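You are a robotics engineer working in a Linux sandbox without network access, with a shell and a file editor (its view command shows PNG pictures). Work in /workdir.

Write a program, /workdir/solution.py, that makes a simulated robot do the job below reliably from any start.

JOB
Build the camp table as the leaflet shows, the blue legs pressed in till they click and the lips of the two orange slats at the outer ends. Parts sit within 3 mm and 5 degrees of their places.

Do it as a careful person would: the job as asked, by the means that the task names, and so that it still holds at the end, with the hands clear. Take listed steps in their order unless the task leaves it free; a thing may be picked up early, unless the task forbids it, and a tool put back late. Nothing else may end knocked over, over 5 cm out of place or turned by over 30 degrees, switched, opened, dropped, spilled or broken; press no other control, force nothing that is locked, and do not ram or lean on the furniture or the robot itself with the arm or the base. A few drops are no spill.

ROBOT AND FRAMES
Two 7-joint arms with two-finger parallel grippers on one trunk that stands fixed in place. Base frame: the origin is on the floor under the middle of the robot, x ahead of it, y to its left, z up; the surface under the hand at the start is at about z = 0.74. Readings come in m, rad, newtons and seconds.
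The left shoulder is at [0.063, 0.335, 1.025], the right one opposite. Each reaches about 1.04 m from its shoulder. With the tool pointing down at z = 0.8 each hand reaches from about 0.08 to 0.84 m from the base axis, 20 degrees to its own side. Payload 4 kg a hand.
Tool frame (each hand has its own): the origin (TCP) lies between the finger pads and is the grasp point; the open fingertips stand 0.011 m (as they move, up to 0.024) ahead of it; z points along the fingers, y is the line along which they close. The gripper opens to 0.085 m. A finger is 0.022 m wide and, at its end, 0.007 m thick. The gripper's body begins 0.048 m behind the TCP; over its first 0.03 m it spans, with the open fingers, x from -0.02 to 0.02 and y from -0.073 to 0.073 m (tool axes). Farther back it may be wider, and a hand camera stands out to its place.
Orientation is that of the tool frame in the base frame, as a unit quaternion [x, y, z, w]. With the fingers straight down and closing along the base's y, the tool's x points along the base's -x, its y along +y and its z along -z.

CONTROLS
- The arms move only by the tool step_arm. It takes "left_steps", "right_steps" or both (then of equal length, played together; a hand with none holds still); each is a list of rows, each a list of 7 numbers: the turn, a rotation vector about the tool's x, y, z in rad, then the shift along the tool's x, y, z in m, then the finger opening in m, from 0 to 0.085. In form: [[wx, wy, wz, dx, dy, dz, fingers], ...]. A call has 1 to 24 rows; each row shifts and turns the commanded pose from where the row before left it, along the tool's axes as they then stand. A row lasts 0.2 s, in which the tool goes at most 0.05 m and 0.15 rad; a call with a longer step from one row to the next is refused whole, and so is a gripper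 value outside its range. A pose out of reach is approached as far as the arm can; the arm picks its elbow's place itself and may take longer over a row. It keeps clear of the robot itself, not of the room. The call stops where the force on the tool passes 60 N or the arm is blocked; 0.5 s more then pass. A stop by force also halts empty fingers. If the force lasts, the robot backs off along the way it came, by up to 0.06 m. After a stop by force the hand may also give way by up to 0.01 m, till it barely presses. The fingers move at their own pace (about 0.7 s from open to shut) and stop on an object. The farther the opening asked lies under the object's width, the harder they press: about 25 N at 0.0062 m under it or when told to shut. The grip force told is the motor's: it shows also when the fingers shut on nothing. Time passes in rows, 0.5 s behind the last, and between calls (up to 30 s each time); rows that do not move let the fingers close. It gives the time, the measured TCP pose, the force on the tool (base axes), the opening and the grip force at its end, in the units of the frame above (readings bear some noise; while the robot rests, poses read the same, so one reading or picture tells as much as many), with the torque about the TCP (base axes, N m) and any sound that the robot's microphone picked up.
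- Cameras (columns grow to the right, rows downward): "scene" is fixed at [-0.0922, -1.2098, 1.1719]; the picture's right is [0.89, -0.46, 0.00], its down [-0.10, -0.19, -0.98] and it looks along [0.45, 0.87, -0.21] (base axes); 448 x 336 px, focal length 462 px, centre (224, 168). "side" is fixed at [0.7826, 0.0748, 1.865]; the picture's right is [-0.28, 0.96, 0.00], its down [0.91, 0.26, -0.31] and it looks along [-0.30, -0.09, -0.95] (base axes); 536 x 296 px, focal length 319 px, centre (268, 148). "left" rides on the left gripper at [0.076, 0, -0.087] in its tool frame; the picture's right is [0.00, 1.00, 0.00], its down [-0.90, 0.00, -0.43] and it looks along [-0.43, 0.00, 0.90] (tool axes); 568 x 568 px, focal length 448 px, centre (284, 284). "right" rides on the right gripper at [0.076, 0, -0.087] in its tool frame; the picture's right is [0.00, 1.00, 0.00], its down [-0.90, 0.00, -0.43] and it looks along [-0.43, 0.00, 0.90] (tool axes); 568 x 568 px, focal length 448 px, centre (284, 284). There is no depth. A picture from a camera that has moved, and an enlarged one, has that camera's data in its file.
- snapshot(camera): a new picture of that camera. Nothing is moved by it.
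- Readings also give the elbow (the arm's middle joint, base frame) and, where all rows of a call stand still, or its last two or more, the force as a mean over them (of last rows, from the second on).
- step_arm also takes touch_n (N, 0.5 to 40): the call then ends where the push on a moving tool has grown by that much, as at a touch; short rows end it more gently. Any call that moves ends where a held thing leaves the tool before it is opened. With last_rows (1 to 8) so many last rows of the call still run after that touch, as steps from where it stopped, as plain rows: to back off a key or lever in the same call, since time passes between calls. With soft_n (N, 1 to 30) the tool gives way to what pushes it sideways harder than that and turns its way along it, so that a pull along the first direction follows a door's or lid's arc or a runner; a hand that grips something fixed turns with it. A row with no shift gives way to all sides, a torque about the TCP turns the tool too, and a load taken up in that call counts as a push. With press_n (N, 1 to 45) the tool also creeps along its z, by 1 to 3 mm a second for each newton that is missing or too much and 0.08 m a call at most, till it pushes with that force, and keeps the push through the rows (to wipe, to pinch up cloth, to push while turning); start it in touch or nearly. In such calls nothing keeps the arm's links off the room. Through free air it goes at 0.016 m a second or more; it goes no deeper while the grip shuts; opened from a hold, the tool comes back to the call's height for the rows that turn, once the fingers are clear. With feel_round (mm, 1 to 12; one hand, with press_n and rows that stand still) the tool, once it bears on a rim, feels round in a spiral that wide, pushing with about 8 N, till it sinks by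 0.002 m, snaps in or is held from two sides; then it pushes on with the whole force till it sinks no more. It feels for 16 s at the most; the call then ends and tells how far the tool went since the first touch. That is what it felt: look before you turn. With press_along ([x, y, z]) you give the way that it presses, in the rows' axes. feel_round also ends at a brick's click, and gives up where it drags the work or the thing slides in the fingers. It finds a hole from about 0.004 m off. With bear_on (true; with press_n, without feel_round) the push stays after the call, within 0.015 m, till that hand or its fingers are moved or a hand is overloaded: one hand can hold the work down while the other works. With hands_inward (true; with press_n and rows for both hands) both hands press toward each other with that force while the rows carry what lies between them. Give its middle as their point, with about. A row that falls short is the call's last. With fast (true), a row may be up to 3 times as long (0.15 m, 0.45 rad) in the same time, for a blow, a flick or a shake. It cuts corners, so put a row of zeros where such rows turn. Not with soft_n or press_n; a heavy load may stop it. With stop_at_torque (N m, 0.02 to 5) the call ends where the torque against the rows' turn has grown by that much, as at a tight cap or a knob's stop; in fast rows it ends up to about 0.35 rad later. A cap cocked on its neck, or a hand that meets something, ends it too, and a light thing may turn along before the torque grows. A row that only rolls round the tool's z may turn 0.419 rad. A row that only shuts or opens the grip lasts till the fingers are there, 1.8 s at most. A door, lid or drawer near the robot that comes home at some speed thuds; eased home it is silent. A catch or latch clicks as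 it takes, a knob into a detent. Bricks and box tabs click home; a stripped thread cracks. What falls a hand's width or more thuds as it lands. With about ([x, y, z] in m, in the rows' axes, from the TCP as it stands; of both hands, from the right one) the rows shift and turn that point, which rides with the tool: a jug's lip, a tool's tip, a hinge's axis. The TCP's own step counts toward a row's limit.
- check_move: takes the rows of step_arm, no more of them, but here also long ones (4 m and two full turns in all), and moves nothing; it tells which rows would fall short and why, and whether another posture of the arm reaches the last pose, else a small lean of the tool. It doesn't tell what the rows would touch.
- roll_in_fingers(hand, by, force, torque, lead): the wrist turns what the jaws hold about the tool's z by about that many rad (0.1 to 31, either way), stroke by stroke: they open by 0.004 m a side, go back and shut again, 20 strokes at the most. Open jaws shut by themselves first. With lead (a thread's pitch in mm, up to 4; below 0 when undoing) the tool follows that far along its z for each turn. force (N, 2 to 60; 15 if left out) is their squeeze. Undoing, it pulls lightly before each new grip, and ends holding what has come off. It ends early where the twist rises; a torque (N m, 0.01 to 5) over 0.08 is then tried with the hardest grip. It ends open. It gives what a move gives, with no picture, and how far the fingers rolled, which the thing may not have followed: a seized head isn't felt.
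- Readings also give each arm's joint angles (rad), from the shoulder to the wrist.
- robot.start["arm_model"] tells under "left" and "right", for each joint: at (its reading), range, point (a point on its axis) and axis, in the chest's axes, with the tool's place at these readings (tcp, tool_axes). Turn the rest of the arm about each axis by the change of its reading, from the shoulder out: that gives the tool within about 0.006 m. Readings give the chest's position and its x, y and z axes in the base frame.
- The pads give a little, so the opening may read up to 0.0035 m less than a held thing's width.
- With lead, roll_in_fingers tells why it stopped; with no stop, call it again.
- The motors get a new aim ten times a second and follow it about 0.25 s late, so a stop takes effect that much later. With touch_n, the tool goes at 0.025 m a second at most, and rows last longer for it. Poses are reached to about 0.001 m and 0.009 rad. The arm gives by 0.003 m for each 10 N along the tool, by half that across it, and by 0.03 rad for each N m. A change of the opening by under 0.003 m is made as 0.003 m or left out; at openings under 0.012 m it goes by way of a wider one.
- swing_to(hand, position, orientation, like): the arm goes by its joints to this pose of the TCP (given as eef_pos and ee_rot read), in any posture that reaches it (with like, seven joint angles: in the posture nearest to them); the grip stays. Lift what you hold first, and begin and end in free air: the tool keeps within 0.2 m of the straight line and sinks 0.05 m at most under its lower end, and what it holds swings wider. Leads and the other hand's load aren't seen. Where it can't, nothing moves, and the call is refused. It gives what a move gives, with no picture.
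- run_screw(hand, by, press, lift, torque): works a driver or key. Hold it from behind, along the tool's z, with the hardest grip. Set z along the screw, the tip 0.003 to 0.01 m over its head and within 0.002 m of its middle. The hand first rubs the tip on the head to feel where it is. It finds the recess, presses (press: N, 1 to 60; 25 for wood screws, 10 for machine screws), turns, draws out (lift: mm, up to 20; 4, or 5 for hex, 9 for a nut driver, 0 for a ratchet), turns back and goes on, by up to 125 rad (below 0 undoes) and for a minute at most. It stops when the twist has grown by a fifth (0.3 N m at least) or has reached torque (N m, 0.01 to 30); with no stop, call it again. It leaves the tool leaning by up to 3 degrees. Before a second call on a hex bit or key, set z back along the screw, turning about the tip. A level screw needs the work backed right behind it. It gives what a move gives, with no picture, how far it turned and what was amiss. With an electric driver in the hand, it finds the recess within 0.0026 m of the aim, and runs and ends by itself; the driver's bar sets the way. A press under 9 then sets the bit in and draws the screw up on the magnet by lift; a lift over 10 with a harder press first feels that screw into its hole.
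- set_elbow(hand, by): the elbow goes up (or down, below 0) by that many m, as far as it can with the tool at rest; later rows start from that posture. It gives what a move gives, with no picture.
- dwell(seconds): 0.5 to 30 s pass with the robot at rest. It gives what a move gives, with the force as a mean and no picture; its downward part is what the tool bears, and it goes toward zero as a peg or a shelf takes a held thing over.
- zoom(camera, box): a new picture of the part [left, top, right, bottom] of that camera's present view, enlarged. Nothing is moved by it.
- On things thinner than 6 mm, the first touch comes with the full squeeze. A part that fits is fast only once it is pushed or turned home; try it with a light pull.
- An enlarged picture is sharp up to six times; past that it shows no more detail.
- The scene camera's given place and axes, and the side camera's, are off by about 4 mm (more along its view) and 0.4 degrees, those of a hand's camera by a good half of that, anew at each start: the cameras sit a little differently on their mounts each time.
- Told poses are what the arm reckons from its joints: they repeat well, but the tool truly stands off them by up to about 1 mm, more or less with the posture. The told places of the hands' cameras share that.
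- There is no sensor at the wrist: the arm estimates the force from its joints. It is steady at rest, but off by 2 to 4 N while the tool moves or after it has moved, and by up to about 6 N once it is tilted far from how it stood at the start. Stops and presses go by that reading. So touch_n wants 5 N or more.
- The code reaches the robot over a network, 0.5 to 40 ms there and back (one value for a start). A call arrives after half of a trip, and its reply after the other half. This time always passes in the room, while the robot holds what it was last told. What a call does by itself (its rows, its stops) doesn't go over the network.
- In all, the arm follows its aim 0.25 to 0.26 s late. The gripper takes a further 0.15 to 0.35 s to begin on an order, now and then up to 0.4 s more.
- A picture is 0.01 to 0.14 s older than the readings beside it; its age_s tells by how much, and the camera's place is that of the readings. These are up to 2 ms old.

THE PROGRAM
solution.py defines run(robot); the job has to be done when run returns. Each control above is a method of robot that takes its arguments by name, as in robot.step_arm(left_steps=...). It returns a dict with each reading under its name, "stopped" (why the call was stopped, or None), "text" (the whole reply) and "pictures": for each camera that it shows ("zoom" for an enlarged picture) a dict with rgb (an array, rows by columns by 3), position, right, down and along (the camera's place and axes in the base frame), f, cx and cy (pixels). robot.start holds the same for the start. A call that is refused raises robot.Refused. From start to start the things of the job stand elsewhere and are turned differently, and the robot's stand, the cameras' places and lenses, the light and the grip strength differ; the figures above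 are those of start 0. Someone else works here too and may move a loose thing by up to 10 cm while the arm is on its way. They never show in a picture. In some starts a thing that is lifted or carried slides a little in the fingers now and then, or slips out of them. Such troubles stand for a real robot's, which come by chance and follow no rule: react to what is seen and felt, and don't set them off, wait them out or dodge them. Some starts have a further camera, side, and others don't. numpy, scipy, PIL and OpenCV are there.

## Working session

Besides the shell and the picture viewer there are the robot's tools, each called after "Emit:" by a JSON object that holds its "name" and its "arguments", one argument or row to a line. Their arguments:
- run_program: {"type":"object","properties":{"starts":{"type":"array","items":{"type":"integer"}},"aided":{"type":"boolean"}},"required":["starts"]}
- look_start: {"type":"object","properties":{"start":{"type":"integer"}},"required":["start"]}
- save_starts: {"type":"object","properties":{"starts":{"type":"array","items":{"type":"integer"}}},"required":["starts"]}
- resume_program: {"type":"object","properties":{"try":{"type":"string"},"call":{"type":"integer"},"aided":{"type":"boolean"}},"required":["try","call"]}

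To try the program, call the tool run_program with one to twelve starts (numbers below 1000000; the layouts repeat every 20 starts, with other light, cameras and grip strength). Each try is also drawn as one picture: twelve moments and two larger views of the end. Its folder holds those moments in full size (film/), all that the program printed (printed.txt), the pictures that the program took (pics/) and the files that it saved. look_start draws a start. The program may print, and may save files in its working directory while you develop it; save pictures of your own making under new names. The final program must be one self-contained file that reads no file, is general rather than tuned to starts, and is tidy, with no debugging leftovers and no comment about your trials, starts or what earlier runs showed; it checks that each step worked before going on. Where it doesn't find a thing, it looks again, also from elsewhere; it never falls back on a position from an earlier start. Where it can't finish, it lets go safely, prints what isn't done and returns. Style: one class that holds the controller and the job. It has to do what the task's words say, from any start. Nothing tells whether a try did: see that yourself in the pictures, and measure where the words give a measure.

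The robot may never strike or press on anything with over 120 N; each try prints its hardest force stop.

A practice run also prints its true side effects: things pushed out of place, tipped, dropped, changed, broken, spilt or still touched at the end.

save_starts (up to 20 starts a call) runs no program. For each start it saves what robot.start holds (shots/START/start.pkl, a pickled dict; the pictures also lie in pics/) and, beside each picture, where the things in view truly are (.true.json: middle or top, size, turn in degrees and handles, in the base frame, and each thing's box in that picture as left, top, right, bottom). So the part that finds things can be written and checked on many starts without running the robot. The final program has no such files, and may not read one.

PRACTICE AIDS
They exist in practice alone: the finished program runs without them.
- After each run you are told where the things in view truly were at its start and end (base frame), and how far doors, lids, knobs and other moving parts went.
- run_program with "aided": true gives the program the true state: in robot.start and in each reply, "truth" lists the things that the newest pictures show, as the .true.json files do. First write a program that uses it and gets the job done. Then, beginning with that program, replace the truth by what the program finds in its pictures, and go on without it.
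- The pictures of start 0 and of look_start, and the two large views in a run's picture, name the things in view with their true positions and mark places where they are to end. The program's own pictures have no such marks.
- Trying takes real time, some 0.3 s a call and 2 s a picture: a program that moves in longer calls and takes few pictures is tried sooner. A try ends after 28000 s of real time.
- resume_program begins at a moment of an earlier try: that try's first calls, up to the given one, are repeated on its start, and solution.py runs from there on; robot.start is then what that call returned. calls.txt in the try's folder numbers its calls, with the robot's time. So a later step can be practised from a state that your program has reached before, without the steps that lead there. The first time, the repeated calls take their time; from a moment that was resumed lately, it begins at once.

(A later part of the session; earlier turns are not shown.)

```bash
cd /workdir && cat src/d3_finding.py
```

```text
    # ------------------------------------------------------------ finding things

    def forget(self, part):
        self.parts = [p for p in self.parts if p is not part]

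    def built(self):
        return [part for part in self.slots.values() if part]

    def loose(self, *kinds):
        taken = self.built() + list(self.held.values())
        return [part for part in self.parts if part.kind in kinds and not among(part, taken)]

    def missing(self, *kinds):
        return sum(self.KIT[kind] for kind in kinds) - sum(part.kind in kinds for part in self.parts)

    def find_mat(self, views):
        top = self.table + MAT_THICKNESS
        found = match(make_chart(views, self.AREA, top), "mat", 1, np.arange(-15, 16) * DEG)
        if not found:
            raise Setback("the mat is not seen")
        pose = shift(*found[0][:2], top) @ turn("z", found[0][2])
        self.mat = body(MAT, fit([body(MAT, pose)], views, (3, 3, 0, 0, 0, 0.5), pose).motion @ pose)

    def find_leaflet(self, views):
        chart = make_chart(views, self.AREA, self.table + 0.01)
        options = []
        for x, y, yaw in match(chart, "leaflet", 5, np.arange(-60, 61, 3) * DEG):
            pose = shift(x, y, self.table) @ turn("z", yaw)
            result = fit([body(LEAFLET, pose)], views, (12, 15, 0, 0, 0, 2), pose)
            if result.share > 0.35 and result.count > 50:
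                options.append((result.count * (result.share - 0.25), result.motion @ pose))
        return body(LEAFLET, max(options, key=first)[1]) if options else None

    def relief(self, things):
        """A height map of the table, the mat and the things."""
        size = [int((high - low) / CELL) for low, high in (self.AREA[2:], self.AREA[:2])]
        heights = np.full(size, self.table, np.float32)
        solids = [apply(thing.pose, corners) for thing in [self.mat, *things] for corners in thing.shape.solids]
        for corners in sorted(solids, key=lambda c: c[:, 2].max()):
            cells = np.round((corners[:, :2] - self.AREA[::2]) / CELL).astype(np.int32)
            cv2.fillConvexPoly(heights, cv2.convexHull(cells), float(corners[:, 2].max()))
        return heights

    def read_map(self, chart, points):
        cells = np.round((points[..., :2] - self.AREA[::2]) / CELL).astype(int)
        return chart[np.clip(cells[..., 1], 0, len(chart) - 1), np.clip(cells[..., 0], 0, chart.shape[1] - 1)]

    def resting(self, kind, frame, way, relief):
        """The pose in which a part, lying that way in the level frame, comes to rest."""
        rolls = [0, -8, 8, -14, 14, -22, 22, -32, 32] if kind in SLATS and self.site is not None else [0]
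        pitches = np.r_[-15:16] if self.site is None else np.r_[-40:-15:3, -15:16, 16:41:3]
        tilts = np.array(list(itertools.product(pitches, rolls)))
        poses = np.tile(np.eye(4), (len(tilts), 1, 1))
        poses[:, :3, :3] = Rotation.from_euler("YX", tilts * DEG).as_matrix()
        poses = frame @ poses @ way
        points = SHAPES[kind].skin @ poses[:, :3, :3].transpose(0, 2, 1) + poses[:, None, :3, 3]
        rises = (self.read_map(relief, points) - points[..., 2]).max(axis=1)
        best = np.argmin(rises + 1e-5 * np.abs(tilts).sum(axis=1))
        return moved(poses[best], rises[best] * UP)

    def candidates(self, kind, views, raised):
        """For each place where a part of that kind may be: the poses it may have there."""
        top, count = self.mat.pose[2, 3], 3 * self.missing(*SLATS if kind in SLATS else [kind]) // 2 + 3
        corners = apply(self.mat.pose, self.mat.shape.corners)
        low, high = corners.min(axis=0), corners.max(axis=0)
        area = (low[0] - 0.03, high[0] + 0.22, low[1] - 0.12, high[1] + 0.12)
        blockers = self.parts + [f for f in self.fixtures if f.shape is LEAFLET]
        below = [part for part in self.parts if skin_of(part)[:, 2].max() < top + 2 * raised + 0.005]
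        relief = self.relief(below + [f for f in self.fixtures if f.shape is not LEAFLET])
        ways = ways_to_lie(kind)
        if kind in SLATS and self.site is None:
            relief, ways = relief + RACK_HEIGHT, [way for way in ways if way[2, 2] > 0.7]
        places = [[moved(self.goal(key), lift * UP) for lift in (0, 0.008)]
                  for key in self.ready_slots() if key[0] == kind != "spine" and not raised]
        outlines = [(kind, 0.019 + raised, ways)] * (kind != "leg")
        if kind in SLATS and self.site is not None and not raised:
            outlines.append(("slat on edge", 0.042, [way for way in ways if abs(way[2, 2]) < 0.7]))
            places += [[level(slat.pose) @ shift(0, side, 0.014) @ way for way in ways if way[2, 2] > 0.7
                        for side in (-0.009, 0.009)] for slat in self.parts if slat.kind in SLATS]
        for name, height, turns in outlines:
            for x, y, yaw in match(make_chart(views, area, top + height, blockers), name, count):
                places.append([self.resting(kind, shift(x, y, top) @ turn("z", yaw), way, relief) for way in turns])
        if kind == "leg" and not raised:
            for x, y in match_standing(views, area, top + CUP_HEIGHT, blockers, count + 4):
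                places.append([shift(x, y, top + foot) for foot in (CUP_HEIGHT, 0)])
            known = [thing for thing in blockers if among(thing.shape, (LEAFLET, SHAPES["leg"]))]
            for middle, axis in match_fallen(views, area, top, known, count) if self.site is not None else ():
                frame = spanning(middle - axis, middle + axis)
                places.append([frame @ turn("y", -np.arcsin(axis[2])) @ way for way in ways]
                              + [self.resting(kind, frame, way, relief) for way in ways])
        return places

    def weigh(self, part, views):
        """Fits a supposed part and tells how much speaks for it; nothing where it is not there."""
        if paint_share(part, views, self.parts) < 0.25:
            return 0.0
        result = self.measure_loose(part, views, 5)
        part.pose = result.poses[0]
        paint = paint_share(part, views, self.parts)
        if result.count < 200 or result.share < 0.36 or result.cross_share < 0.2 or paint < 0.45:
            return 0.0
        if result.share < 0.55 and any(overlap(part, decoy) > 0.7 for decoy in self.decoys if decoy.kind == part.kind):
            return 0.0
        if part.kind in SLATS:
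            paint = 0.2 + paint_share(part, views, self.parts, part.kind)
        return result.evidence * paint * (1 if part.pose[2, 2] > 0.7 else 0.8)

    def search(self, kind, views, raised):
        """The likeliest part of that kind at each place where one may be, with its weight."""
        found = []
        for poses in self.candidates(kind, views, raised):
            parts = [new_part(kind, pose) for pose in poses]
            found.append(max(((self.weigh(part, views), part) for part in parts), key=first))
        return found

    def find_parts(self, views, least=CLEARLY_SEEN):
        """Adds the parts that the views show with at least that weight and the model lacks."""
        heights = (0.0,) if self.site is None else (0.0, 0.016, 0.06, 0.10)
        slats_missing = self.missing(*SLATS)
        for kind in filter(self.missing, self.KIT):
            found = [option for raised in heights for option in self.search(kind, views, raised)]
            for weight, part in sorted(found, key=first, reverse=True):
                apart = all(overlap(part, other) < 0.3 for other in self.parts)
                if weight > least and apart and self.missing(kind):
                    if kind == "skid":
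                        self.turn_right_side_up(part, views)
                    self.parts.append(part)
        if slats_missing and not self.missing(*SLATS):
            self.sort_slats(views)

    def sort_slats(self, views):
        """Tells the orange slats from the others by comparing their colours."""
        def orangeness(slat):
            others = [part for part in self.parts if part is not slat]
            return (paint_share(slat, views, others, "orange") - paint_share(slat, views, others, "bamboo")
                    + 0.02 * (slat.kind == "orange"))

        slats = sorted(self.loose(*SLATS), key=orangeness, reverse=True)
        for slat, kind in zip(slats, sorted((slat.kind for slat in slats), reverse=True)):
            slat.kind, slat.shape = kind, SHAPES[kind]

    def explore(self):
        """The first look round: the mat, the leaflet, the parts and what they are stored in."""
        self.parts, self.fixtures = [], []
        for hand in HANDS[::-1]:
            self.unwind(hand)
        views, leaflet = [], None
        for lookouts, least in ((self.LOOKOUTS, CLEARLY_SEEN), (self.FURTHER_LOOKOUTS, FAINTLY_SEEN)):
            views += self.survey(lookouts)
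            self.find_mat(views)
            leaflet = leaflet or self.find_leaflet(views)
            self.fixtures = [leaflet] * bool(leaflet)
            self.find_parts(views, least)
            if leaflet and not self.missing(*self.KIT):
                break
        slats = self.loose(*SLATS)
        if not slats:
            raise Setback("no slat is seen")
        top = np.median([slat.pose[2, 3] for slat in slats]) - 0.006 - RACK_HEIGHT
        self.table, self.mat.pose[2, 3] = top - MAT_THICKNESS, top
        for part in slats + list(filter(stands, self.parts)):
            stored = shift(*part.pose[:2, 3], top) @ turn("z", heading(self.mat.pose))
            self.fixtures.append(body(CUP if part.kind == "leg" else RACK, stored))
        self.choose_site()

    def find_frame(self, views):
        """Searches widely for the frame, which has been pushed away."""
        built, middle, results = self.built(), self.slots[SPINE].pose, []
        poses, offsets = [part.pose for part in built], (-0.06, 0, 0.06)
        for x, y, yaw in itertools.product(offsets, offsets, range(-40, 41, 20)):
            for part, pose in zip(built, poses):
                part.pose = middle @ shift(x, y) @ turn("z", yaw * DEG) @ inverse(middle) @ pose
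            results.append(self.measure(built, views[:8], (25, 25, 0, 0, 0, 7)))
        best = max(results, key=lambda result: result.evidence)
        for part, pose in zip(built, best.poses if best.good else poses):
            part.pose = pose

    def has_left(self, key, views):
        """Tells if a built part has clearly left its place."""
        part = self.slots[key]
        result = self.measure([part], views, (2, 2, 1.5, 0.5, 0.5, 1), (3, 3, 6, 2, 3, 2))
        elsewhere = result.good and not self.sits(new_part(part.kind, result.poses[0]), key, 1.3)
        return result.count > 300 and (elsewhere or result.share < 0.2)

    def check_built(self, views):
        """Counts parts that have left their places as loose again; all slats, if several have."""
        slats = [key for key in self.slots if key[0] in SLATS and self.slots[key]]
        left = [key for key in slats if self.has_left(key, views)]
        self.slots.update(dict.fromkeys(slats if len(left) > 1 else left))
        for key, part in reversed(self.slots.items()):
            carries = any(key in parents(other) for other in self.slots if self.slots[other])
            if part and key[0] in ("spine", "skid", "rail") and not carries and self.has_left(key, views):
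                self.slots[key] = None

    def check_loose(self, views):
        """Measures the loose parts anew and forgets those that are clearly gone; tells if much has changed."""
        changed = False
        for part in self.loose(*self.KIT):
            result = self.measure_loose(part, views, 2.5, 10)
            if result.count > 300:
                changed |= distance(part.pose, result.poses[0]) > 0.005
                part.pose = result.poses[0]
                if not result.good or paint_share(part, views, [p for p in self.parts if p is not part]) < 0.3:
                    self.forget(part)
                    changed = True
        return changed

    def take_stock(self, views):
        """Brings the whole model in line with the views."""
        if not self.succeeds(lambda: self.track(views, [SPINE, *SKIDS])) and len(self.built()) > 2:
            self.find_frame(views)
        self.find_parts(views)
        self.check_built(views)
        if self.check_loose(views):
            self.find_parts(views)

    def follow_up(self, views):
        """Closer views of the places where the views hint at a missing part."""
        known = list(self.parts)
        self.find_parts(views, FAINTLY_SEEN)
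        hints = self.parts[len(known):]
        closer = [view for hint in hints[:2] for view in self.look_round(hint.pose)]
        self.parts = known
        return closer

    def review(self, thorough):
        """Looks round the place of the trouble, and farther afield while a part is missing."""
        spot = self.aim[self.busy]
        views = self.look_round(spot)
        if self.built() and np.hypot(*(self.slots[SPINE].pose - spot)[:2, 3]) > 0.12:
            views += self.look_round(self.slots[SPINE].pose)
        if not thorough:
            self.take_stock(views)
        for lookouts in (self.LOOKOUTS, self.FURTHER_LOOKOUTS):
            if thorough or self.missing(*self.KIT):
                views += self.survey(lookouts)
                views += self.follow_up(views)
                self.take_stock(views)
                thorough = False
        if self.missing(*self.KIT):
            self.decoys = []
            self.find_parts(views, FAINTLY_SEEN)
```

```bash
cd /workdir && cat src/d5_handling.py
```

```text
    # ------------------------------------------------------------ handling

    def loaded_hand(self):
        return next((hand for hand in HANDS if self.held[hand]), None)

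    def lose(self, part, why, decoy=False):
        """Gives up on a part's supposed place, so that it is searched for; not there again, if a decoy."""
        if not among(part, self.held.values()):
            self.forget(part)
            self.decoys += [part] * decoy
        raise Setback(why)

    def take(self, hand, part, way):
        """Looks at the part from two heights and closes the fingers on it, if the grasp still suits."""
        self.opening[hand] = way.opening
        views, planned = [], part.pose
        for back, doubts in zip((0.14, 0.075) if stands(part) else (0.11, 0.04), ((3, 9), (1.2, 4))):
            pose = within_reach(self.shoulder[hand], part.pose @ way.approach @ shift(z=-back))
            (self.glide if views else self.travel)(hand, pose)
            views.append(self.look(hand))
            result = self.measure_loose(part, views[-1:], *doubts)
            if not result.good:
                self.lose(part, f"the {part.kind} is no longer where it was", decoy=True)
            part.pose = result.poses[0]
        both = self.measure_loose(part, views, 1.2)
        if result.share < 0.4 and not both.good:
            self.lose(part, f"the {part.kind} is not clearly seen", decoy=True)
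        if both.share > 0.7 * result.share:
            part.pose = both.poses[0]
        if not self.loaded_hand():
            shifted = np.linalg.norm(skin_of(part) - apply(planned, part.shape.skin), axis=1).max() > 0.004
            if self.lies_otherwise(part, views) or (
                    shifted and self.strain_of(hand, part, way) + self.suits(part, way) == np.inf):
                self.back_off(hand, 0.03)
                return False
        tool = part.pose @ way.approach
        self.glide(hand, tool @ shift(z=0.008 - back), 0.02)
        self.move(hand, tool, 0.01, touch_n=10)
        if distance(self.tool(hand), tool) > 0.003:
            self.back_off(hand, 0.02, 0.01)
            raise Setback(f"the {hand} hand met something on its way to the {part.kind}")
        self.set_fingers(hand, 0)
        if abs(self.reading[hand + "_opening"] - way.width) > 0.003:
            self.set_fingers(hand, way.opening)
            self.lose(part, f"the {hand} hand missed the {part.kind}")
        if not self.loaded_hand():
            part.origin = part.pose
        part.grip, part.width, part.pressed = inverse(way.tool), way.width, False
        self.held[hand] = part
        return True

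    def lies_otherwise(self, part, views):
        """Tells if the part lies another way than thought, and corrects its pose then."""
        pose, results = part.pose, []
        for rival in [np.eye(4), *RIVALS[part.kind]] if part.kind in RIVALS else ():
            part.pose = pose @ rival
            results.append(self.measure_loose(part, views, 3))
        better = [r for r in results if r.good and r.evidence > 1.1 * results[0].evidence]
        part.pose = max(better, key=lambda r: r.evidence).poses[0] if better else pose
        if part.kind == "skid":
            self.turn_right_side_up(part, views)
        if misfit(part.kind, part.pose, pose)[1] < 0.5 and distance(part.pose, pose) < PEG_PITCH / 2:
            part.pose = pose
        return part.pose is not pose

    def way_out(self, hand):
        """The offsets by which the held part first gets out from under whatever overhangs it."""
        start, things = self.aim[hand], [part for part in self.parts if part is not self.held[hand]]
        points, high = apply(start, self.hand_points(hand)), 0.15 * UP
        for rail in (thing for thing in things if thing.kind == "rail" and among(thing, self.built())):
            on_pegs = (gaps(points, solids_of(rail)) < 0.003) & (points[:, 2] > rail.pose[2, 3])
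            points = points[~on_pegs]

        def rubbing(a, b, things):
            steps = np.linspace(a, b, int(np.linalg.norm(b - a) / 0.005) + 2)[1:]
            return sum(0.002 - clearance(points + step, things, 0.002) for step in steps)

        least, offsets = 10 * rubbing(0 * UP, high, things) - 0.03, [0.03 * UP]
        for length, rise, eighths in itertools.product((0.015, 0.03, 0.05, 0.08), (0.035, 0.015, 0.001), range(8)):
            up = rise * UP
            aside = up + length * (level(start) @ turn("z", eighths * np.pi / 4))[:3, 0]
            cost = length - rise / 10 if self.strain_at(hand, moved(start, aside)) < np.inf else np.inf
            for weight, *stroke in ((10, 0 * UP, up, things), (1, up, aside, things + self.fixtures),
                                    (10, aside, aside + high, things)):
                cost += weight * rubbing(*stroke) if cost < least else 0
            if cost < least:
                least, offsets = cost, [up, aside, aside + 0.02 * UP]
        return offsets

    def pick_up(self, plan):
        hand = plan.hand
        self.make_way_for(hand)
        if self.take(hand, plan.part, plan.way):
            start = self.aim[hand]
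            for offset in self.way_out(hand):
                self.glide(hand, moved(start, offset), 0.015)

    def let_go(self, hand, spare=0.010):
        """Opens the fingers a little and draws them off the part."""
        part, self.held[hand] = self.held[hand], None
        self.set_fingers(hand, max(part.width, self.reading[hand + "_opening"]) + spare)
        self.back_off(hand, 0.075 if stands(part) else 0.04, 0.025)

    def set_down(self, hand, pose):
        """Lays the held part down at that pose."""
        part = self.held[hand]
        self.travel(hand, moved(pose, 0.03 * UP) @ inverse(part.grip))
        if not self.succeeds(lambda: self.look(hand)) and not self.held[hand]:
            raise Setback(f"the {part.kind} was not laid down")
        tool = pose @ inverse(part.grip)
        self.glide(hand, moved(tool, 0.02 * UP))
        self.move(hand, tool, 0.01, touch_n=10)
        self.let_go(hand)
        if distance(part.pose, pose) > 0.005:
            raise Setback(f"the {part.kind} met something on its way down")

    def lay_aside(self, hand, then=None):
        """Lays the held part where there is room, if possible so that it can go on to a goal."""
        part = self.held[hand]
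        if stands(new_part(part.kind, part.origin)):
            return self.set_down(hand, part.origin)
        ways = ways_to_lie("leg") if part.kind == "leg" else [np.eye(4), *QUARTER_ROLLS]
        way = min(ways, key=lambda w: (w @ inverse(part.grip))[2, 2])
        handy = [pose for pose in self.spare_places(part, way) for tool in [pose @ inverse(part.grip)]
                 if self.strain_at(hand, tool) + self.crowding(part, tool, part.width + 0.01) < np.inf]
        if not handy and self.strain_at(hand, part.origin @ inverse(part.grip)) == np.inf:
            raise Setback(f"there is no room to lay the {part.kind} down")
        handy = handy or [part.origin]
        costs = []
        for part.pose in handy if then is not None else ():
            plan = self.plan(part, [then])
            costs.append(plan.cost if plan else np.inf)
        self.check_holds()
        self.set_down(hand, handy[np.argmin(costs or [0])])

    def shove(self, part):
        """Pushes a hemmed-in part to where the fingers fit round it."""
        plan = self.plan_shove(part)
        if not plan:
            self.lose(part, f"the {part.kind} can't be taken where it lies")
        hand = plan.hand
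        self.make_way_for(hand)
        if self.poke(hand, plan.start, 0.03):
            self.move(hand, plan.end, 0.005, touch_n=15)
            pushed = (self.tool(hand) - plan.start)[:3, 3] * (1, 1, 0)
            part.pose = moved(part.pose, pushed - 0.005 * unit(pushed))
            self.move(hand, moved(self.aim[hand], -0.005 * unit(pushed)))
        self.glide(hand, moved(self.aim[hand], 0.03 * UP))
        self.take_stock(self.look_round(part.pose))

    def shift_aside(self, part, then=None):
        """Moves a loose part to a spare place, or at least to where it can be taken."""
        way = ways_to_lie("leg")[0] if part.kind == "leg" else turn("x", side_toward(part.pose[2]) * np.pi / 2)
        plan = self.plan_any([part], self.spare_places(part, way))
        if not plan:
            return self.shove(part)
        self.pick_up(plan)
        if self.held[plan.hand]:
            self.lay_aside(plan.hand, then)

    def hand_over(self, plan):
        giver, part = plan.giver, self.held[plan.giver]
        for move in (self.travel, self.glide):
            move(giver, plan.meeting @ inverse(part.grip))
            self.look(giver)
        self.take(plan.taker, part, plan.way)
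        self.let_go(giver, 0.02)
        self.back_off(giver, 0.08)
        self.park(giver)

    def regrasp(self, hand, goal):
        """Passes on or lays down a part that is held in a way that does not get it to the goal."""
        part = self.held[hand]
        way = grasp(inverse(part.grip), part.width, 0)
        handover = wrong_side(part.kind, -way.tool[:3, 2]) and self.plan_handover(part, hand, way)
        if handover:
            self.hand_over(handover)
        else:
            self.lay_aside(hand, goal)

    def reach_for(self, kind, goal):
        """Picks up the part of that kind that is most in the way, else the handiest."""
        parts = sorted(self.loose(kind), key=lambda part: distance(part.pose, goal))
        if not parts:
            raise Setback(f"no loose {kind} is found")
        parts = list(filter(self.in_the_way, parts)) or parts
        if kind in SLATS:
            parts = [max(parts, key=lambda slat: slat.pose[2, 3] > self.mat.pose[2, 3] + 0.019)]
        plan = self.plan_any(parts, [goal]) or self.plan_turning(parts[0])
        if plan:
            self.pick_up(plan)
        else:
            self.shift_aside(parts[0], goal)

    def fetch(self, kind, goal):
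        """Gets a part of that kind into a hand that can bring it to the goal."""
        for _ in range(10):
            hand = self.loaded_hand()
            if not hand:
                self.reach_for(kind, goal)
            elif self.held[hand].kind != kind:
                self.lay_aside(hand)
            elif (same := self.best_turn(hand, goal)) is None:
                self.regrasp(hand, goal)
            else:
                return hand, same
        raise Setback(f"the {kind} could not be got into a hand")
```

```bash
cd /workdir && cat src/d2_looking.py && grep -n "RIVALS" -A6 src/a_geometry.py src/b_vision.py src/c_plan.py | head -40; cat mk.sh; cat devtail.py | head -120
```

```text
    # ------------------------------------------------------------ looking

    def snapshot(self, hand):
        self.settle()
        return self.robot.snapshot(camera=hand)["pictures"][hand]

    def view_from(self, hand, picture):
        tool = camera_pose(picture) @ inverse(self.told_mount[hand])
        cover = [body(fingers_shape(self.width_mm(hand)), tool)]
        view = make_view(picture, tool @ self.mount[hand], cover, self.cast[hand])
        view.tool = tool
        return view

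    def look(self, hand, resting=False):
        """A view from the hand; it also tells anew how the hand holds its part, which may rest on the mat."""
        view = self.view_from(hand, self.snapshot(hand))
        part = self.held[hand]
        if not part:
            self.aim[hand] = moved(self.aim[hand], (self.tool(hand) - self.aim[hand])[:3, 3])
            return view
        part.pose = view.tool @ part.grip
        frame = view.tool @ shift(z=0 if part.kind == "leg" else 0.016)
        spreads = [(2, 0.4, 1.5, 0.5, 2, 0.5), (8, 0.6, 5, 1, 10, 1)]
        if part.kind == "leg":
            spreads.append((4, 0.4, 18, 0.5, 3, 0.5))
        elif resting:
            frame, spreads = level(part.pose), [(2, 0.4, 0.6, 0.5, 0.4, 0.5), (6, 0.6, 1, 1, 0.6, 1)]
        elif abs(view.pose[:3, 2] @ part.pose[:3, 0]) > 0.88:     # seen end-on, its pitch hardly shows
            spreads = [(2, 0.4, 1, 0.5, 1, 0.5)]
        if not self.locate([part], [view], *spreads, frame=frame):
            raise Setback(f"the {part.kind} is not seen in the {hand} hand")
        part.grip = inverse(view.tool) @ part.pose
        view.cover.append(body(part.shape, part.pose))
        return view

    def calibrate(self, hand, pictures, tools):
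        """Finds the camera's colour cast and, from the finger pads, how it truly sits on the hand."""
        mounts = [inverse(tool) @ camera_pose(picture) for tool, picture in zip(tools, pictures)]
        told = shift(*np.mean([m[:3, 3] for m in mounts], axis=0))
        told[:3, :3] = Rotation.from_matrix([m[:3, :3] for m in mounts]).mean().as_matrix()
        result = fit([body(pads_shape(self.reading[hand + "_opening"] / MM), np.eye(4))],
                     [make_view(picture, told) for picture in pictures],
                     (1.6, 1.6, 2.6, 0.25, 0.25, 0.25), told)
        self.told_mount[hand], self.cast[hand] = told, colour_cast(pictures)
        self.mount[hand] = inverse(result.motion) @ told if result.share > 0.35 else told

    def look_down(self, hand, spots, height):
        """Views straight down from over the spots, with the hand empty."""
        self.make_way_for(hand)
        self.opening[hand] = 0.085
        pictures, tools = [], []
        for x, y in spots:
            for lift in (0, 0.05, 0.1):
                pose = within_reach(self.shoulder[hand], pointing_down((max(x, 0.36), y, height + lift), 0, 25 * DEG))
                if clearance(apply(pose, self.hand_points(hand)), self.obstacles(hand)) > 0.03:
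                    break
            self.travel(hand, pose)
            pictures.append(self.snapshot(hand))
            tools.append(self.tool(hand))
        if hand not in self.mount:
            self.calibrate(hand, pictures, tools)
        return [self.view_from(hand, picture) for picture in pictures]

    def survey(self, lookouts):
        """Views of the whole table, each hand on its own side."""
        return (self.look_down("right", [spot for spot in lookouts if spot[1] < 0], 1.10)
                + self.look_down("left", [spot for spot in lookouts if spot[1] >= 0], 1.10))

    def look_round(self, pose):
        """Closer views of one place, from four sides."""
        x, y = pose[:2, 3]
        hand = self.busy if abs(y) < 0.12 else HANDS[int(y < 0)]
        corners = ((-0.11, -0.08), (0.03, -0.08), (0.03, 0.08), (-0.11, 0.08))
        return self.look_down(hand, [(x + dx, y + dy) for dx, dy in corners], self.table + 0.27)

    def measure(self, things, views, *spreads, frame=None):
        """Fits the things as one rigid group; a later, wider spread has to do clearly better."""
        others = [t for t in self.parts + self.fixtures if not among(t, [*things, *self.held.values()])]
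        frame = level(things[0].pose) if frame is None else frame
        bare_leg = things[0].kind == "leg" and (among(things[0], self.held.values()) or not stands(things[0]))
        best = None
        for spread in spreads:
            result = fit(things, views, spread, frame, others, bare_leg)
            result.poses = [result.motion @ thing.pose for thing in things]
            result.good = result.count >= 25 and result.share > 0.3
            result.evidence = result.count * (result.share - 0.25)
            result.hits = result.count * result.share * result.good
            if not best or (result.evidence > 1.05 * max(best.evidence, 0) + 6 and result.hits >= 0.8 * best.hits):
                best = result
        return best

    def locate(self, things, views, *spreads, frame=None):
        """Corrects the things' poses from the views; tells if they were seen."""
        result = self.measure(things, views, *spreads, frame=frame)
        if result.good:
            for thing, pose in zip(things, result.poses):
                thing.pose = pose
        return result.good

    def measure_loose(self, part, views, *doubts):
        """Fits a part that stands or lies by itself, and may be off by so many mm."""
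        if stands(part):
            return self.measure([part], views, *[(mm, mm, 1.5, 0.8, 0.8, 0) for mm in doubts], frame=part.pose)
        axis = long_axis(part.kind, part.pose)
        middle = apply(part.pose, np.array([0, 0, 0.04 * (part.kind == "leg")]))
        flat = np.abs(part.pose[2, :3]).max() > np.cos(2 * DEG) and middle[2] < self.mat.pose[2, 3] + 0.022
        spreads = []
        for mm in doubts:
            yaw = mm * (1.0 if part.kind == "leg" else 0.5)
            rise, roll, pitch = (0.4 * mm, 0.5, 0.5) if flat else (mm, 3 + mm, 1 + yaw)
            spreads.append((mm, mm, rise, roll * (part.kind != "leg"), pitch, yaw))
        return self.measure([part], views, *spreads, frame=spanning(middle - axis, middle + axis))

    def turn_right_side_up(self, skid, views):
        """Tells a flat skid's top from its bottom by the mouths of its sockets."""
        over = turn("x", np.pi)
        upright = skid.pose if skid.pose[2, 2] > 0 else skid.pose @ over
        if upright[2, 2] > 0.7:
            others = [part for part in self.parts if part is not skid]
            result = fit([body(MOUTHS, upright)], views, (0.7, 0.7, 0.7, 0, 0, 0.2), upright, others)
            if result.count >= 20:
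                skid.pose = upright if result.share > 0.22 else upright @ over
src/c_plan.py:9:RIVALS = {"orange": [HALF_TURN], "spine": QUARTER_ROLLS[:1], "skid": QUARTER_ROLLS[::2],
src/c_plan.py-10-          "rail": QUARTER_ROLLS + [shift(-PEG_PITCH), shift(PEG_PITCH)]}
src/c_plan.py-11-
src/c_plan.py-12-
src/c_plan.py-13-def wrist(tool):
src/c_plan.py-14-    return tool[:3, 3] - WRIST_TO_TCP * tool[:3, 2]
src/c_plan.py-15-
#!/bin/bash
cd /workdir; cat src/*.py devtail.py > solution.py; [ -n "$1" ] && echo "$1" >> solution.py; python -c "import solution"


# ---- dev only
import pickle, time, traceback
np.set_printoptions(suppress=True, linewidth=250, precision=1)
DEV = SimpleNamespace(n=0, depth=0, file=None, rec=[], t0=time.time(), b=None, quiet=0)
def log(*a):
    print('%4d %s' % (DEV.n, ' ' * DEV.depth), *a, file=DEV.file, flush=True)
def ps(p):
    r = Rotation.from_matrix(p[:3, :3]).as_euler('xyz', degrees=True)
    return '[%.1f %.1f %.1f|%.1f %.1f %.1f]' % (*p[:3, 3] * 1000, *r)
def brief(x):
    if isinstance(x, np.ndarray): return ps(x) if x.shape == (4, 4) else str(x * 1000)
    if isinstance(x, SimpleNamespace):
        if hasattr(x, 'kind'): return x.kind + ps(x.pose)
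        if hasattr(x, 'way'): return 'plan(%s %.1f %s)' % (getattr(x, 'hand', 'over'), x.cost, brief(x.way))
        if hasattr(x, 'opening'): return 'way' + ps(x.tool) + '%.0f' % (x.opening * 1000)
        return '.'
    if isinstance(x, (list, tuple)):
        return '%d items' % len(x) if isinstance(x, list) else '(' + ','.join(map(brief, x)) + ')'
    return '%.4g' % x if isinstance(x, float) else str(x)
class Rec:
    def __init__(s, r):
        s.r = r; s.start = r.start; s.Refused = r.Refused
        DEV.rec.append(('start', {}, {k: v for k, v in r.start.items() if k != 'pictures'}))
    def __getattr__(s, name):
        def f(**k):
            try: r = getattr(s.r, name)(**k)
            except s.Refused as e:
                DEV.rec.append((name, k, str(e))); log('REFUSED', name, e); raise
            DEV.n += 1
            DEV.rec.append((name, k, {a: v for a, v in r.items() if a != 'pictures'}))
            if name in ('set_elbow', 'swing_to'): log(name, np.array(r[k['hand'] + '_joint angles']).round(2).tolist(), k['hand'], np.array(r[k['hand'] + '_elbow']) * 1000)
            if name != 'set_elbow' and 'out of reach' in r.get('text', ''): log('SHORT', r['text'].split('arm can:')[1].split('\n')[0][:100])
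            if name != 'snapshot':
                for h in HANDS:
                    if h + '_steps' in k or k.get('hand') == h:
                        p = shift(*r[h + '_eef_pos']); p[:3, :3] = Rotation.from_quat(r[h + '_ee_rot']).as_matrix()
                        log('>', h[0], len(k.get(h + '_steps', [])), ps(p), 'F', np.array(r[h + '_contact_force']), 'w %.1f' % (r[h + '_opening'] * 1000), 'q7 %.2f' % r[h + '_joint angles'][6], (r['stopped'] or '')[8:70], r.get('heard') or '')
            else: log('> pic', k['camera'])
            return r
        return f
def traced(name):
    m = getattr(TableBuilder, name)
    def f(self, *a, **k):
        log(name, *map(brief, a), '' if name != 'fill' else 't=%.0f clock=%.0f' % (time.time() - DEV.t0, self.reading['clock'])); DEV.depth += 1
        try: r = m(self, *a, **k)
        except Setback as e:
            log('SETBACK', e) if not hasattr(e, 'told') else None; e.told = 1; raise
        finally: DEV.depth -= 1
        if r is not None and not isinstance(r, list): log(name, '=', brief(r))
        if name in ('explore', 'review'):
            log('   ', ' '.join(brief(p) for p in self.loose(*self.KIT)), 'missing', [k for k in self.KIT if self.missing(k)])
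            log('    mat', ps(self.mat.pose), [ps(f.pose) for f in self.fixtures if f.shape is LEAFLET])
        return r
    setattr(TableBuilder, name, f)
for _n in 'explore review fill take set_down lay_aside shift_aside hand_over insert line_up feed bear_down press_home confirm square_up let_go withdraw inspect take_stock find_parts check_built check_loose finish_started regrasp shove follow_up plan_any find_frame'.split():
    if hasattr(TableBuilder, _n): traced(_n)
_measure = TableBuilder.measure
def measure_(self, things, views, *a, **k):
    r = _measure(self, things, views, *a, **k)
    d = (r.poses[0] - things[0].pose)[:3, 3] * 1000
    log('fit' if not DEV.quiet else 'sfit', things[0].kind + ('+%d' % (len(things) - 1) if len(things) > 1 else ''), 'v%d' % len(views), ps(r.poses[0]), 'd', d, '%.1f' % np.degrees(angle_between(r.poses[0], things[0].pose)), 'n%d s%.2f x%.2f' % (r.count, r.share, r.cross_share), '' if r.good else 'BAD')
    if hasattr(DEV, 'hook'): DEV.hook(self, things, views, r)
    return r
TableBuilder.measure = measure_
_weigh = TableBuilder.weigh
def weigh_(self, *a):
    DEV.quiet = 1; w = _weigh(self, *a); DEV.quiet = 0
    if w: log('weight %.0f' % w, brief(a[0]))
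    return w
TableBuilder.weigh = weigh_
def run(robot, name='log.txt'):
    DEV.file = open(name, 'w')
    try:
        DEV.b = TableBuilder(Rec(robot)); DEV.b.build()
    except Exception:
        log(traceback.format_exc().replace('\n', '\n%d ' % DEV.n)); print(traceback.format_exc()[-600:])
    finally:
        log('END t=%.0f' % (time.time() - DEV.t0))
        if name == 'log.txt': pickle.dump(DEV.rec, open('rec.pkl', 'wb'))
_way_out = TableBuilder.way_out
def way_out_(self, hand):
    t = time.time(); r = _way_out(self, hand)
    if len(r) > 1: log('WAYOUT', np.array(r).ravel() * 1000, 't%.1f' % (time.time() - t))
    return r
TableBuilder.way_out = way_out_
```

```bash
cd /workdir && cat src/d6_job.py
```

```text
    # ------------------------------------------------------------ the job

    def stand_on_mat(self, hand, tool):
        """Lowers the held part onto the mat and lets it settle flat between the fingers."""
        part = self.held[hand]
        self.move(hand, moved(tool, -0.5 * MM * UP), 0.005, touch_n=8)
        self.set_fingers(hand, part.width + 0.004)
        self.set_fingers(hand, 0)
        self.move(hand, moved(self.aim[hand], -0.7 * MM * UP))
        part.grip = inverse(self.tool(hand)) @ level(part.pose)

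    def line_up(self, hand, key, same, offset):
        """Brings the held part to its goal plus the offset, measuring both as it goes."""
        part, sliding = self.held[hand], key[0] == "skid"

        def wanted(lift=0.0):
            return moved(self.goal(key), offset + lift * UP) @ same

        self.travel(hand, within_reach(self.shoulder[hand], wanted(0.025) @ inverse(part.grip)))
        views = [self.look(hand)]
        self.track(views, parents(key))
        self.travel(hand, wanted(0.006) @ inverse(part.grip))
        (self.stand_on_mat if sliding else self.glide)(hand, wanted() @ inverse(part.grip))
        slack = np.array([0.4, 0.4, 1.0] if part.kind == "leg" else [0.8, 0.8, 0.8]) * MM
        for _ in range(4):
            view = self.look(hand, resting=sliding)
            self.track(views + [view], parents(key))
            pose, goal = part.pose, wanted()
            if sliding:
                pose, goal[2, 3] = level(pose), pose[2, 3]
            error = (goal - pose)[:3, 3]
            if misfit(part.kind, pose, goal)[1] > 0.8 * DEG:
                self.move(hand, goal @ inverse(pose) @ (self.aim[hand] if sliding else view.tool), 0.005)
            elif (np.abs(error) > slack).any():
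                lead = (self.aim[hand] - view.tool)[:3, 3] * (1, 1, not sliding)
                self.move(hand, moved(self.aim[hand], error + np.clip(lead, -MM, MM) - lead), 0.005)
            else:
                break

    def feed(self, hand, direction, entry, rest):
        """Slides the lined-up part in; if it catches early on, it is wiggled."""
        def lag():
            return (self.aim[hand] - self.tool(hand))[:3, 3] @ direction

        self.move(hand, moved(self.aim[hand], entry * direction), 0.003)
        side = unit(np.cross(direction, (1, 0, 0.01)))
        for radius in (0.0012, 0.0024):
            if lag() > 0.0025:
                circle = [radius * (np.cos(a) * side + np.sin(a) * np.cross(direction, side))
                          for a in np.arange(9) * np.pi / 4]
                self.play({hand: [moved(self.aim[hand], offset) for offset in circle + [np.zeros(3)]]})
        if lag() > 0.0025:
            return False
        self.move(hand, moved(self.aim[hand], rest * direction), 0.004)
        return lag() < 0.005

    def insert(self, hand, key, same):
        """Lines the held part up and slides it in, trying anew where it catches."""
        kind, part = key[0], self.held[hand]
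        way_off, entry, rest = STROKES.get(kind, STROKES["slat"])
        for _ in range(3):
            direction = -key[1] * self.slots[SPINE].pose[:3, 0] if kind == "skid" else -UP
            self.line_up(hand, key, same, -way_off * direction)
            start, end = self.aim[hand], moved(part.pose, (entry + rest) * direction)
            if self.feed(hand, direction, entry, rest):
                if kind in ("skid", "leg"):
                    return
                self.look(hand)
                offset, angle = misfit(kind, part.pose, end)
                if angle < 1.6 * DEG and offset[2] < 0.0025 + 0.25 * rest:
                    return
            self.move(hand, start, 0.006)
        raise Setback(f"the {kind} does not go in")

    def bring(self, key):
        """Fetches a part and fits it; tells the hand and the part."""
        kind = key[0]
        hand, same = self.fetch(kind, moved(self.goal(key), 0.008 * (kind in SLATS) * UP))
        part = self.held[hand]
        if kind == "spine":
            self.set_down(hand, self.site @ same)
            return hand, part
        self.insert(hand, key, same)
        clicked = kind == "leg" and self.bear_down(hand, 30, until_click=True)
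        if kind == "rail":
            self.bear_down(hand, 10)
        if kind not in SLATS:
            self.relax(hand, self.goal(key)[:3, 1 if kind == "skid" else 2])
        if kind != "skid":
            part.pose = self.goal(key) @ same
        if clicked:
            self.seat(part, key)
        self.let_go(hand)
        return hand, part

    def upright_at(self, hand, place):
        """The handiest tool pose at a place, as upright and as little turned as can be, and its cost."""
        return min(((strain(self.shoulder[hand], tool) + abs(more) / 90 + abs(lean) / 10, tool)
                    for more in range(-180, 180, 30) for lean in (0, -12, 12, 24)
                    for tool in [pointing_down(place, heading(self.aim[hand]) + more * DEG, lean * DEG)]),
                   key=first)

    def press_home(self, hand, part, key):
        """Presses on the part's middle with the shut fingertips; a leg till it clicks."""
        top = 0.006 if part.kind in SLATS else part.shape.corners[:, 2].max()
        tool = self.upright_at(hand, part.pose[:3, 3] + (top + fingertip(0)) * UP)[1]
        self.poke(hand, tool, 0.015)
        if part.kind != "leg":
            self.bear_down(hand, 10)
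        elif self.bear_down(hand, 38, until_click=True):
            self.seat(part, key)
        self.relax(hand, UP)
        self.glide(hand, moved(self.aim[hand], 0.03 * UP))

    def confirm(self, hand, part, key):
        """Looks whether the part that was just let go sits in its place."""
        self.opening[hand] = 0.06
        views = []
        for back in (0.03, 0.08):
            pose = within_reach(self.shoulder[hand], self.aim[hand] @ shift(z=-back))
            if strain(self.shoulder[hand], pose) == np.inf:
                pose = self.upright_at(hand, part.pose[:3, 3] + (0.06 + back) * UP)[1]
            self.travel(hand, pose)
            views.append(self.look(hand))
        self.track(views, [SPINE, *SKIDS] if key[0] == "skid" else parents(key))
        seen = self.locate([part], views, (1.5, 1.5, 1.5, 1, 1, 1), (4, 4, 6, 3, 3, 2))
        if part.kind == "skid":
            self.turn_right_side_up(part, views)
        if not (seen and self.sits(part, key)):
            raise Setback(f"the {part.kind} does not sit in its place")
        self.seat(part, key)

    def inspect(self):
        """Measures the frame from four sides with an empty hand."""
        views = self.look_round(self.slots[SPINE].pose)
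        self.track(views, [SPINE, *SKIDS])
        return views

    def skids_out(self):
        """How far the worst socket stands off its place on the spine."""
        sockets = np.outer((-1, 1), (SOCKET_AT, 0, 0))
        return max((np.abs((apply(inverse(self.goal(key)) @ self.slots[key].pose, sockets))[:, 1]).max()
                    for key in filter(self.slots.get, SKIDS)), default=0)

    def square_up(self):
        """Pushes the skids against the spine's shoulders, with a shut hand at each end."""
        spine = self.slots[SPINE].pose
        centred = spine @ shift((inverse(spine) @ self.site)[0, 3])
        starts = {}
        for hand, side in zip(HANDS, (1, -1)):
            skid = self.slots["skid", side]
            end = (inverse(centred) @ (skid.pose if skid else spine @ shift(side * SKID_AT)))[0, 3]
            starts[hand] = end + side * 0.032

        def behind_hub(along, lift=0.0):
            place = apply(centred, np.array([along, 0, fingertip(0) - 0.007 + lift]))
            return pointing_down(place, heading(centred) - np.pi / 2)

        for hand in sorted(HANDS, key=lambda h: h != self.busy):
            if not self.poke(hand, behind_hub(starts[hand]), 0.03):
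                raise Setback("there is no room behind a skid")
        ends = {hand: np.sign(start) * 0.1255 for hand, start in starts.items()}
        self.play({hand: [behind_hub(x) for x in np.linspace(starts[hand], ends[hand], 12)] for hand in HANDS})
        self.play({hand: [behind_hub(ends[hand] * more) for more in (1.03, 1.06, 1.09)] for hand in HANDS})
        self.slots[SPINE].pose = centred
        for key in self.skid_with_legs(1) + self.skid_with_legs(-1):
            self.slots[key].pose = self.goal(key)
        for hand in HANDS:
            self.glide(hand, behind_hub(ends[hand] * 1.09, 0.13))
        self.inspect()

    def prepare(self, kind):
        """Clears the site, and squares the frame up as far as the next part needs it."""
        if kind == "spine":
            self.choose_site()
        for _ in range(8):
            for part in [p for p in self.loose(*self.KIT) if p.kind != kind and self.in_the_way(p)][:1]:
                self.shift_aside(part)
        if kind == "rail":
            self.inspect()
        play = {"skid": 0.010, "leg": 0.003, "rail": 0.0015}.get(kind, np.inf)
        if not any(map(self.slots.get, RAILS)) and self.skids_out() > play:
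            self.square_up()

    def fill(self, key):
        """One step of the leaflet: fetches a part, fits it, and checks it unless it has clicked."""
        if not self.loaded_hand():
            self.prepare(key[0])
        hand, part = self.bring(key)
        if part.kind in (*SLATS, "leg") and not self.slots[key]:
            self.press_home(hand, part, key)
        if not self.slots[key]:
            self.confirm(hand, part, key)

    def finish_started(self):
        """Presses home and checks any loose part that is already in its place."""
        for key in self.ready_slots():
            for part in self.loose(key[0]):
                if self.slots[key] or not self.sits(part, key, 2, 0.018):
                    continue
                if not part.pressed:
                    hand = min(HANDS, key=lambda h: self.upright_at(h, part.pose[:3, 3] + 0.05 * UP)[0])
                    part.pressed = True
                    self.make_way_for(hand)
                    self.press_home(hand, part, key)
                    if not self.slots[key]:
                        self.confirm(hand, part, key)
                elif self.sits(part, key, 1.2):
                    self.seat(part, key)

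    def work(self, setbacks):
        """Builds on from whatever state the scene is in, and checks the result."""
        if setbacks:
            self.withdraw()
        if self.site is None:
            self.explore()
        elif setbacks > 1 or not self.loaded_hand():
            self.empty_hands()
            self.review(thorough=setbacks > 2)
            self.finish_started()
        while self.open_slots():
            self.fill(self.open_slots()[0])
        self.check_built(self.inspect())
        if self.open_slots():
            raise Setback("the finished table is not as it should be")

    def empty_hands(self):
        while hand := self.loaded_hand():
            self.lay_aside(hand)

    def give_up(self):
        """Leaves nothing in the hands: what has no better place is lowered till it rests."""
        self.succeeds(self.withdraw)
        self.succeeds(self.empty_hands)
        while hand := self.loaded_hand():
            below = moved(self.aim[hand], (self.table - self.aim[hand][2, 3]) * UP)
            self.succeeds(lambda: self.move(hand, below, 0.02, touch_n=8))
            if self.held[hand]:
                self.succeeds(lambda: self.let_go(hand))

    def succeeds(self, action):
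        try:
            action()
            return True
        except (Setback, self.robot.Refused) as trouble:
            print("setback:", trouble)
            return False

    def build(self):
        setbacks, fewest_open = 0, len(self.slots)
        while not (done := self.succeeds(lambda: self.work(setbacks))) and setbacks < self.PATIENCE:
            setbacks = 1 if len(self.open_slots()) < fewest_open else setbacks + 1
            fewest_open = min(fewest_open, len(self.open_slots()))
        if not done:
            self.give_up()
        for hand in HANDS:
            self.succeeds(lambda: self.park(hand))
        left = ", ".join(dict.fromkeys(kind for kind, _ in self.open_slots()))
        print("the table is built" if done else f"not done: {left or 'the last check'}")


def run(robot):
    TableBuilder(robot).build()
```

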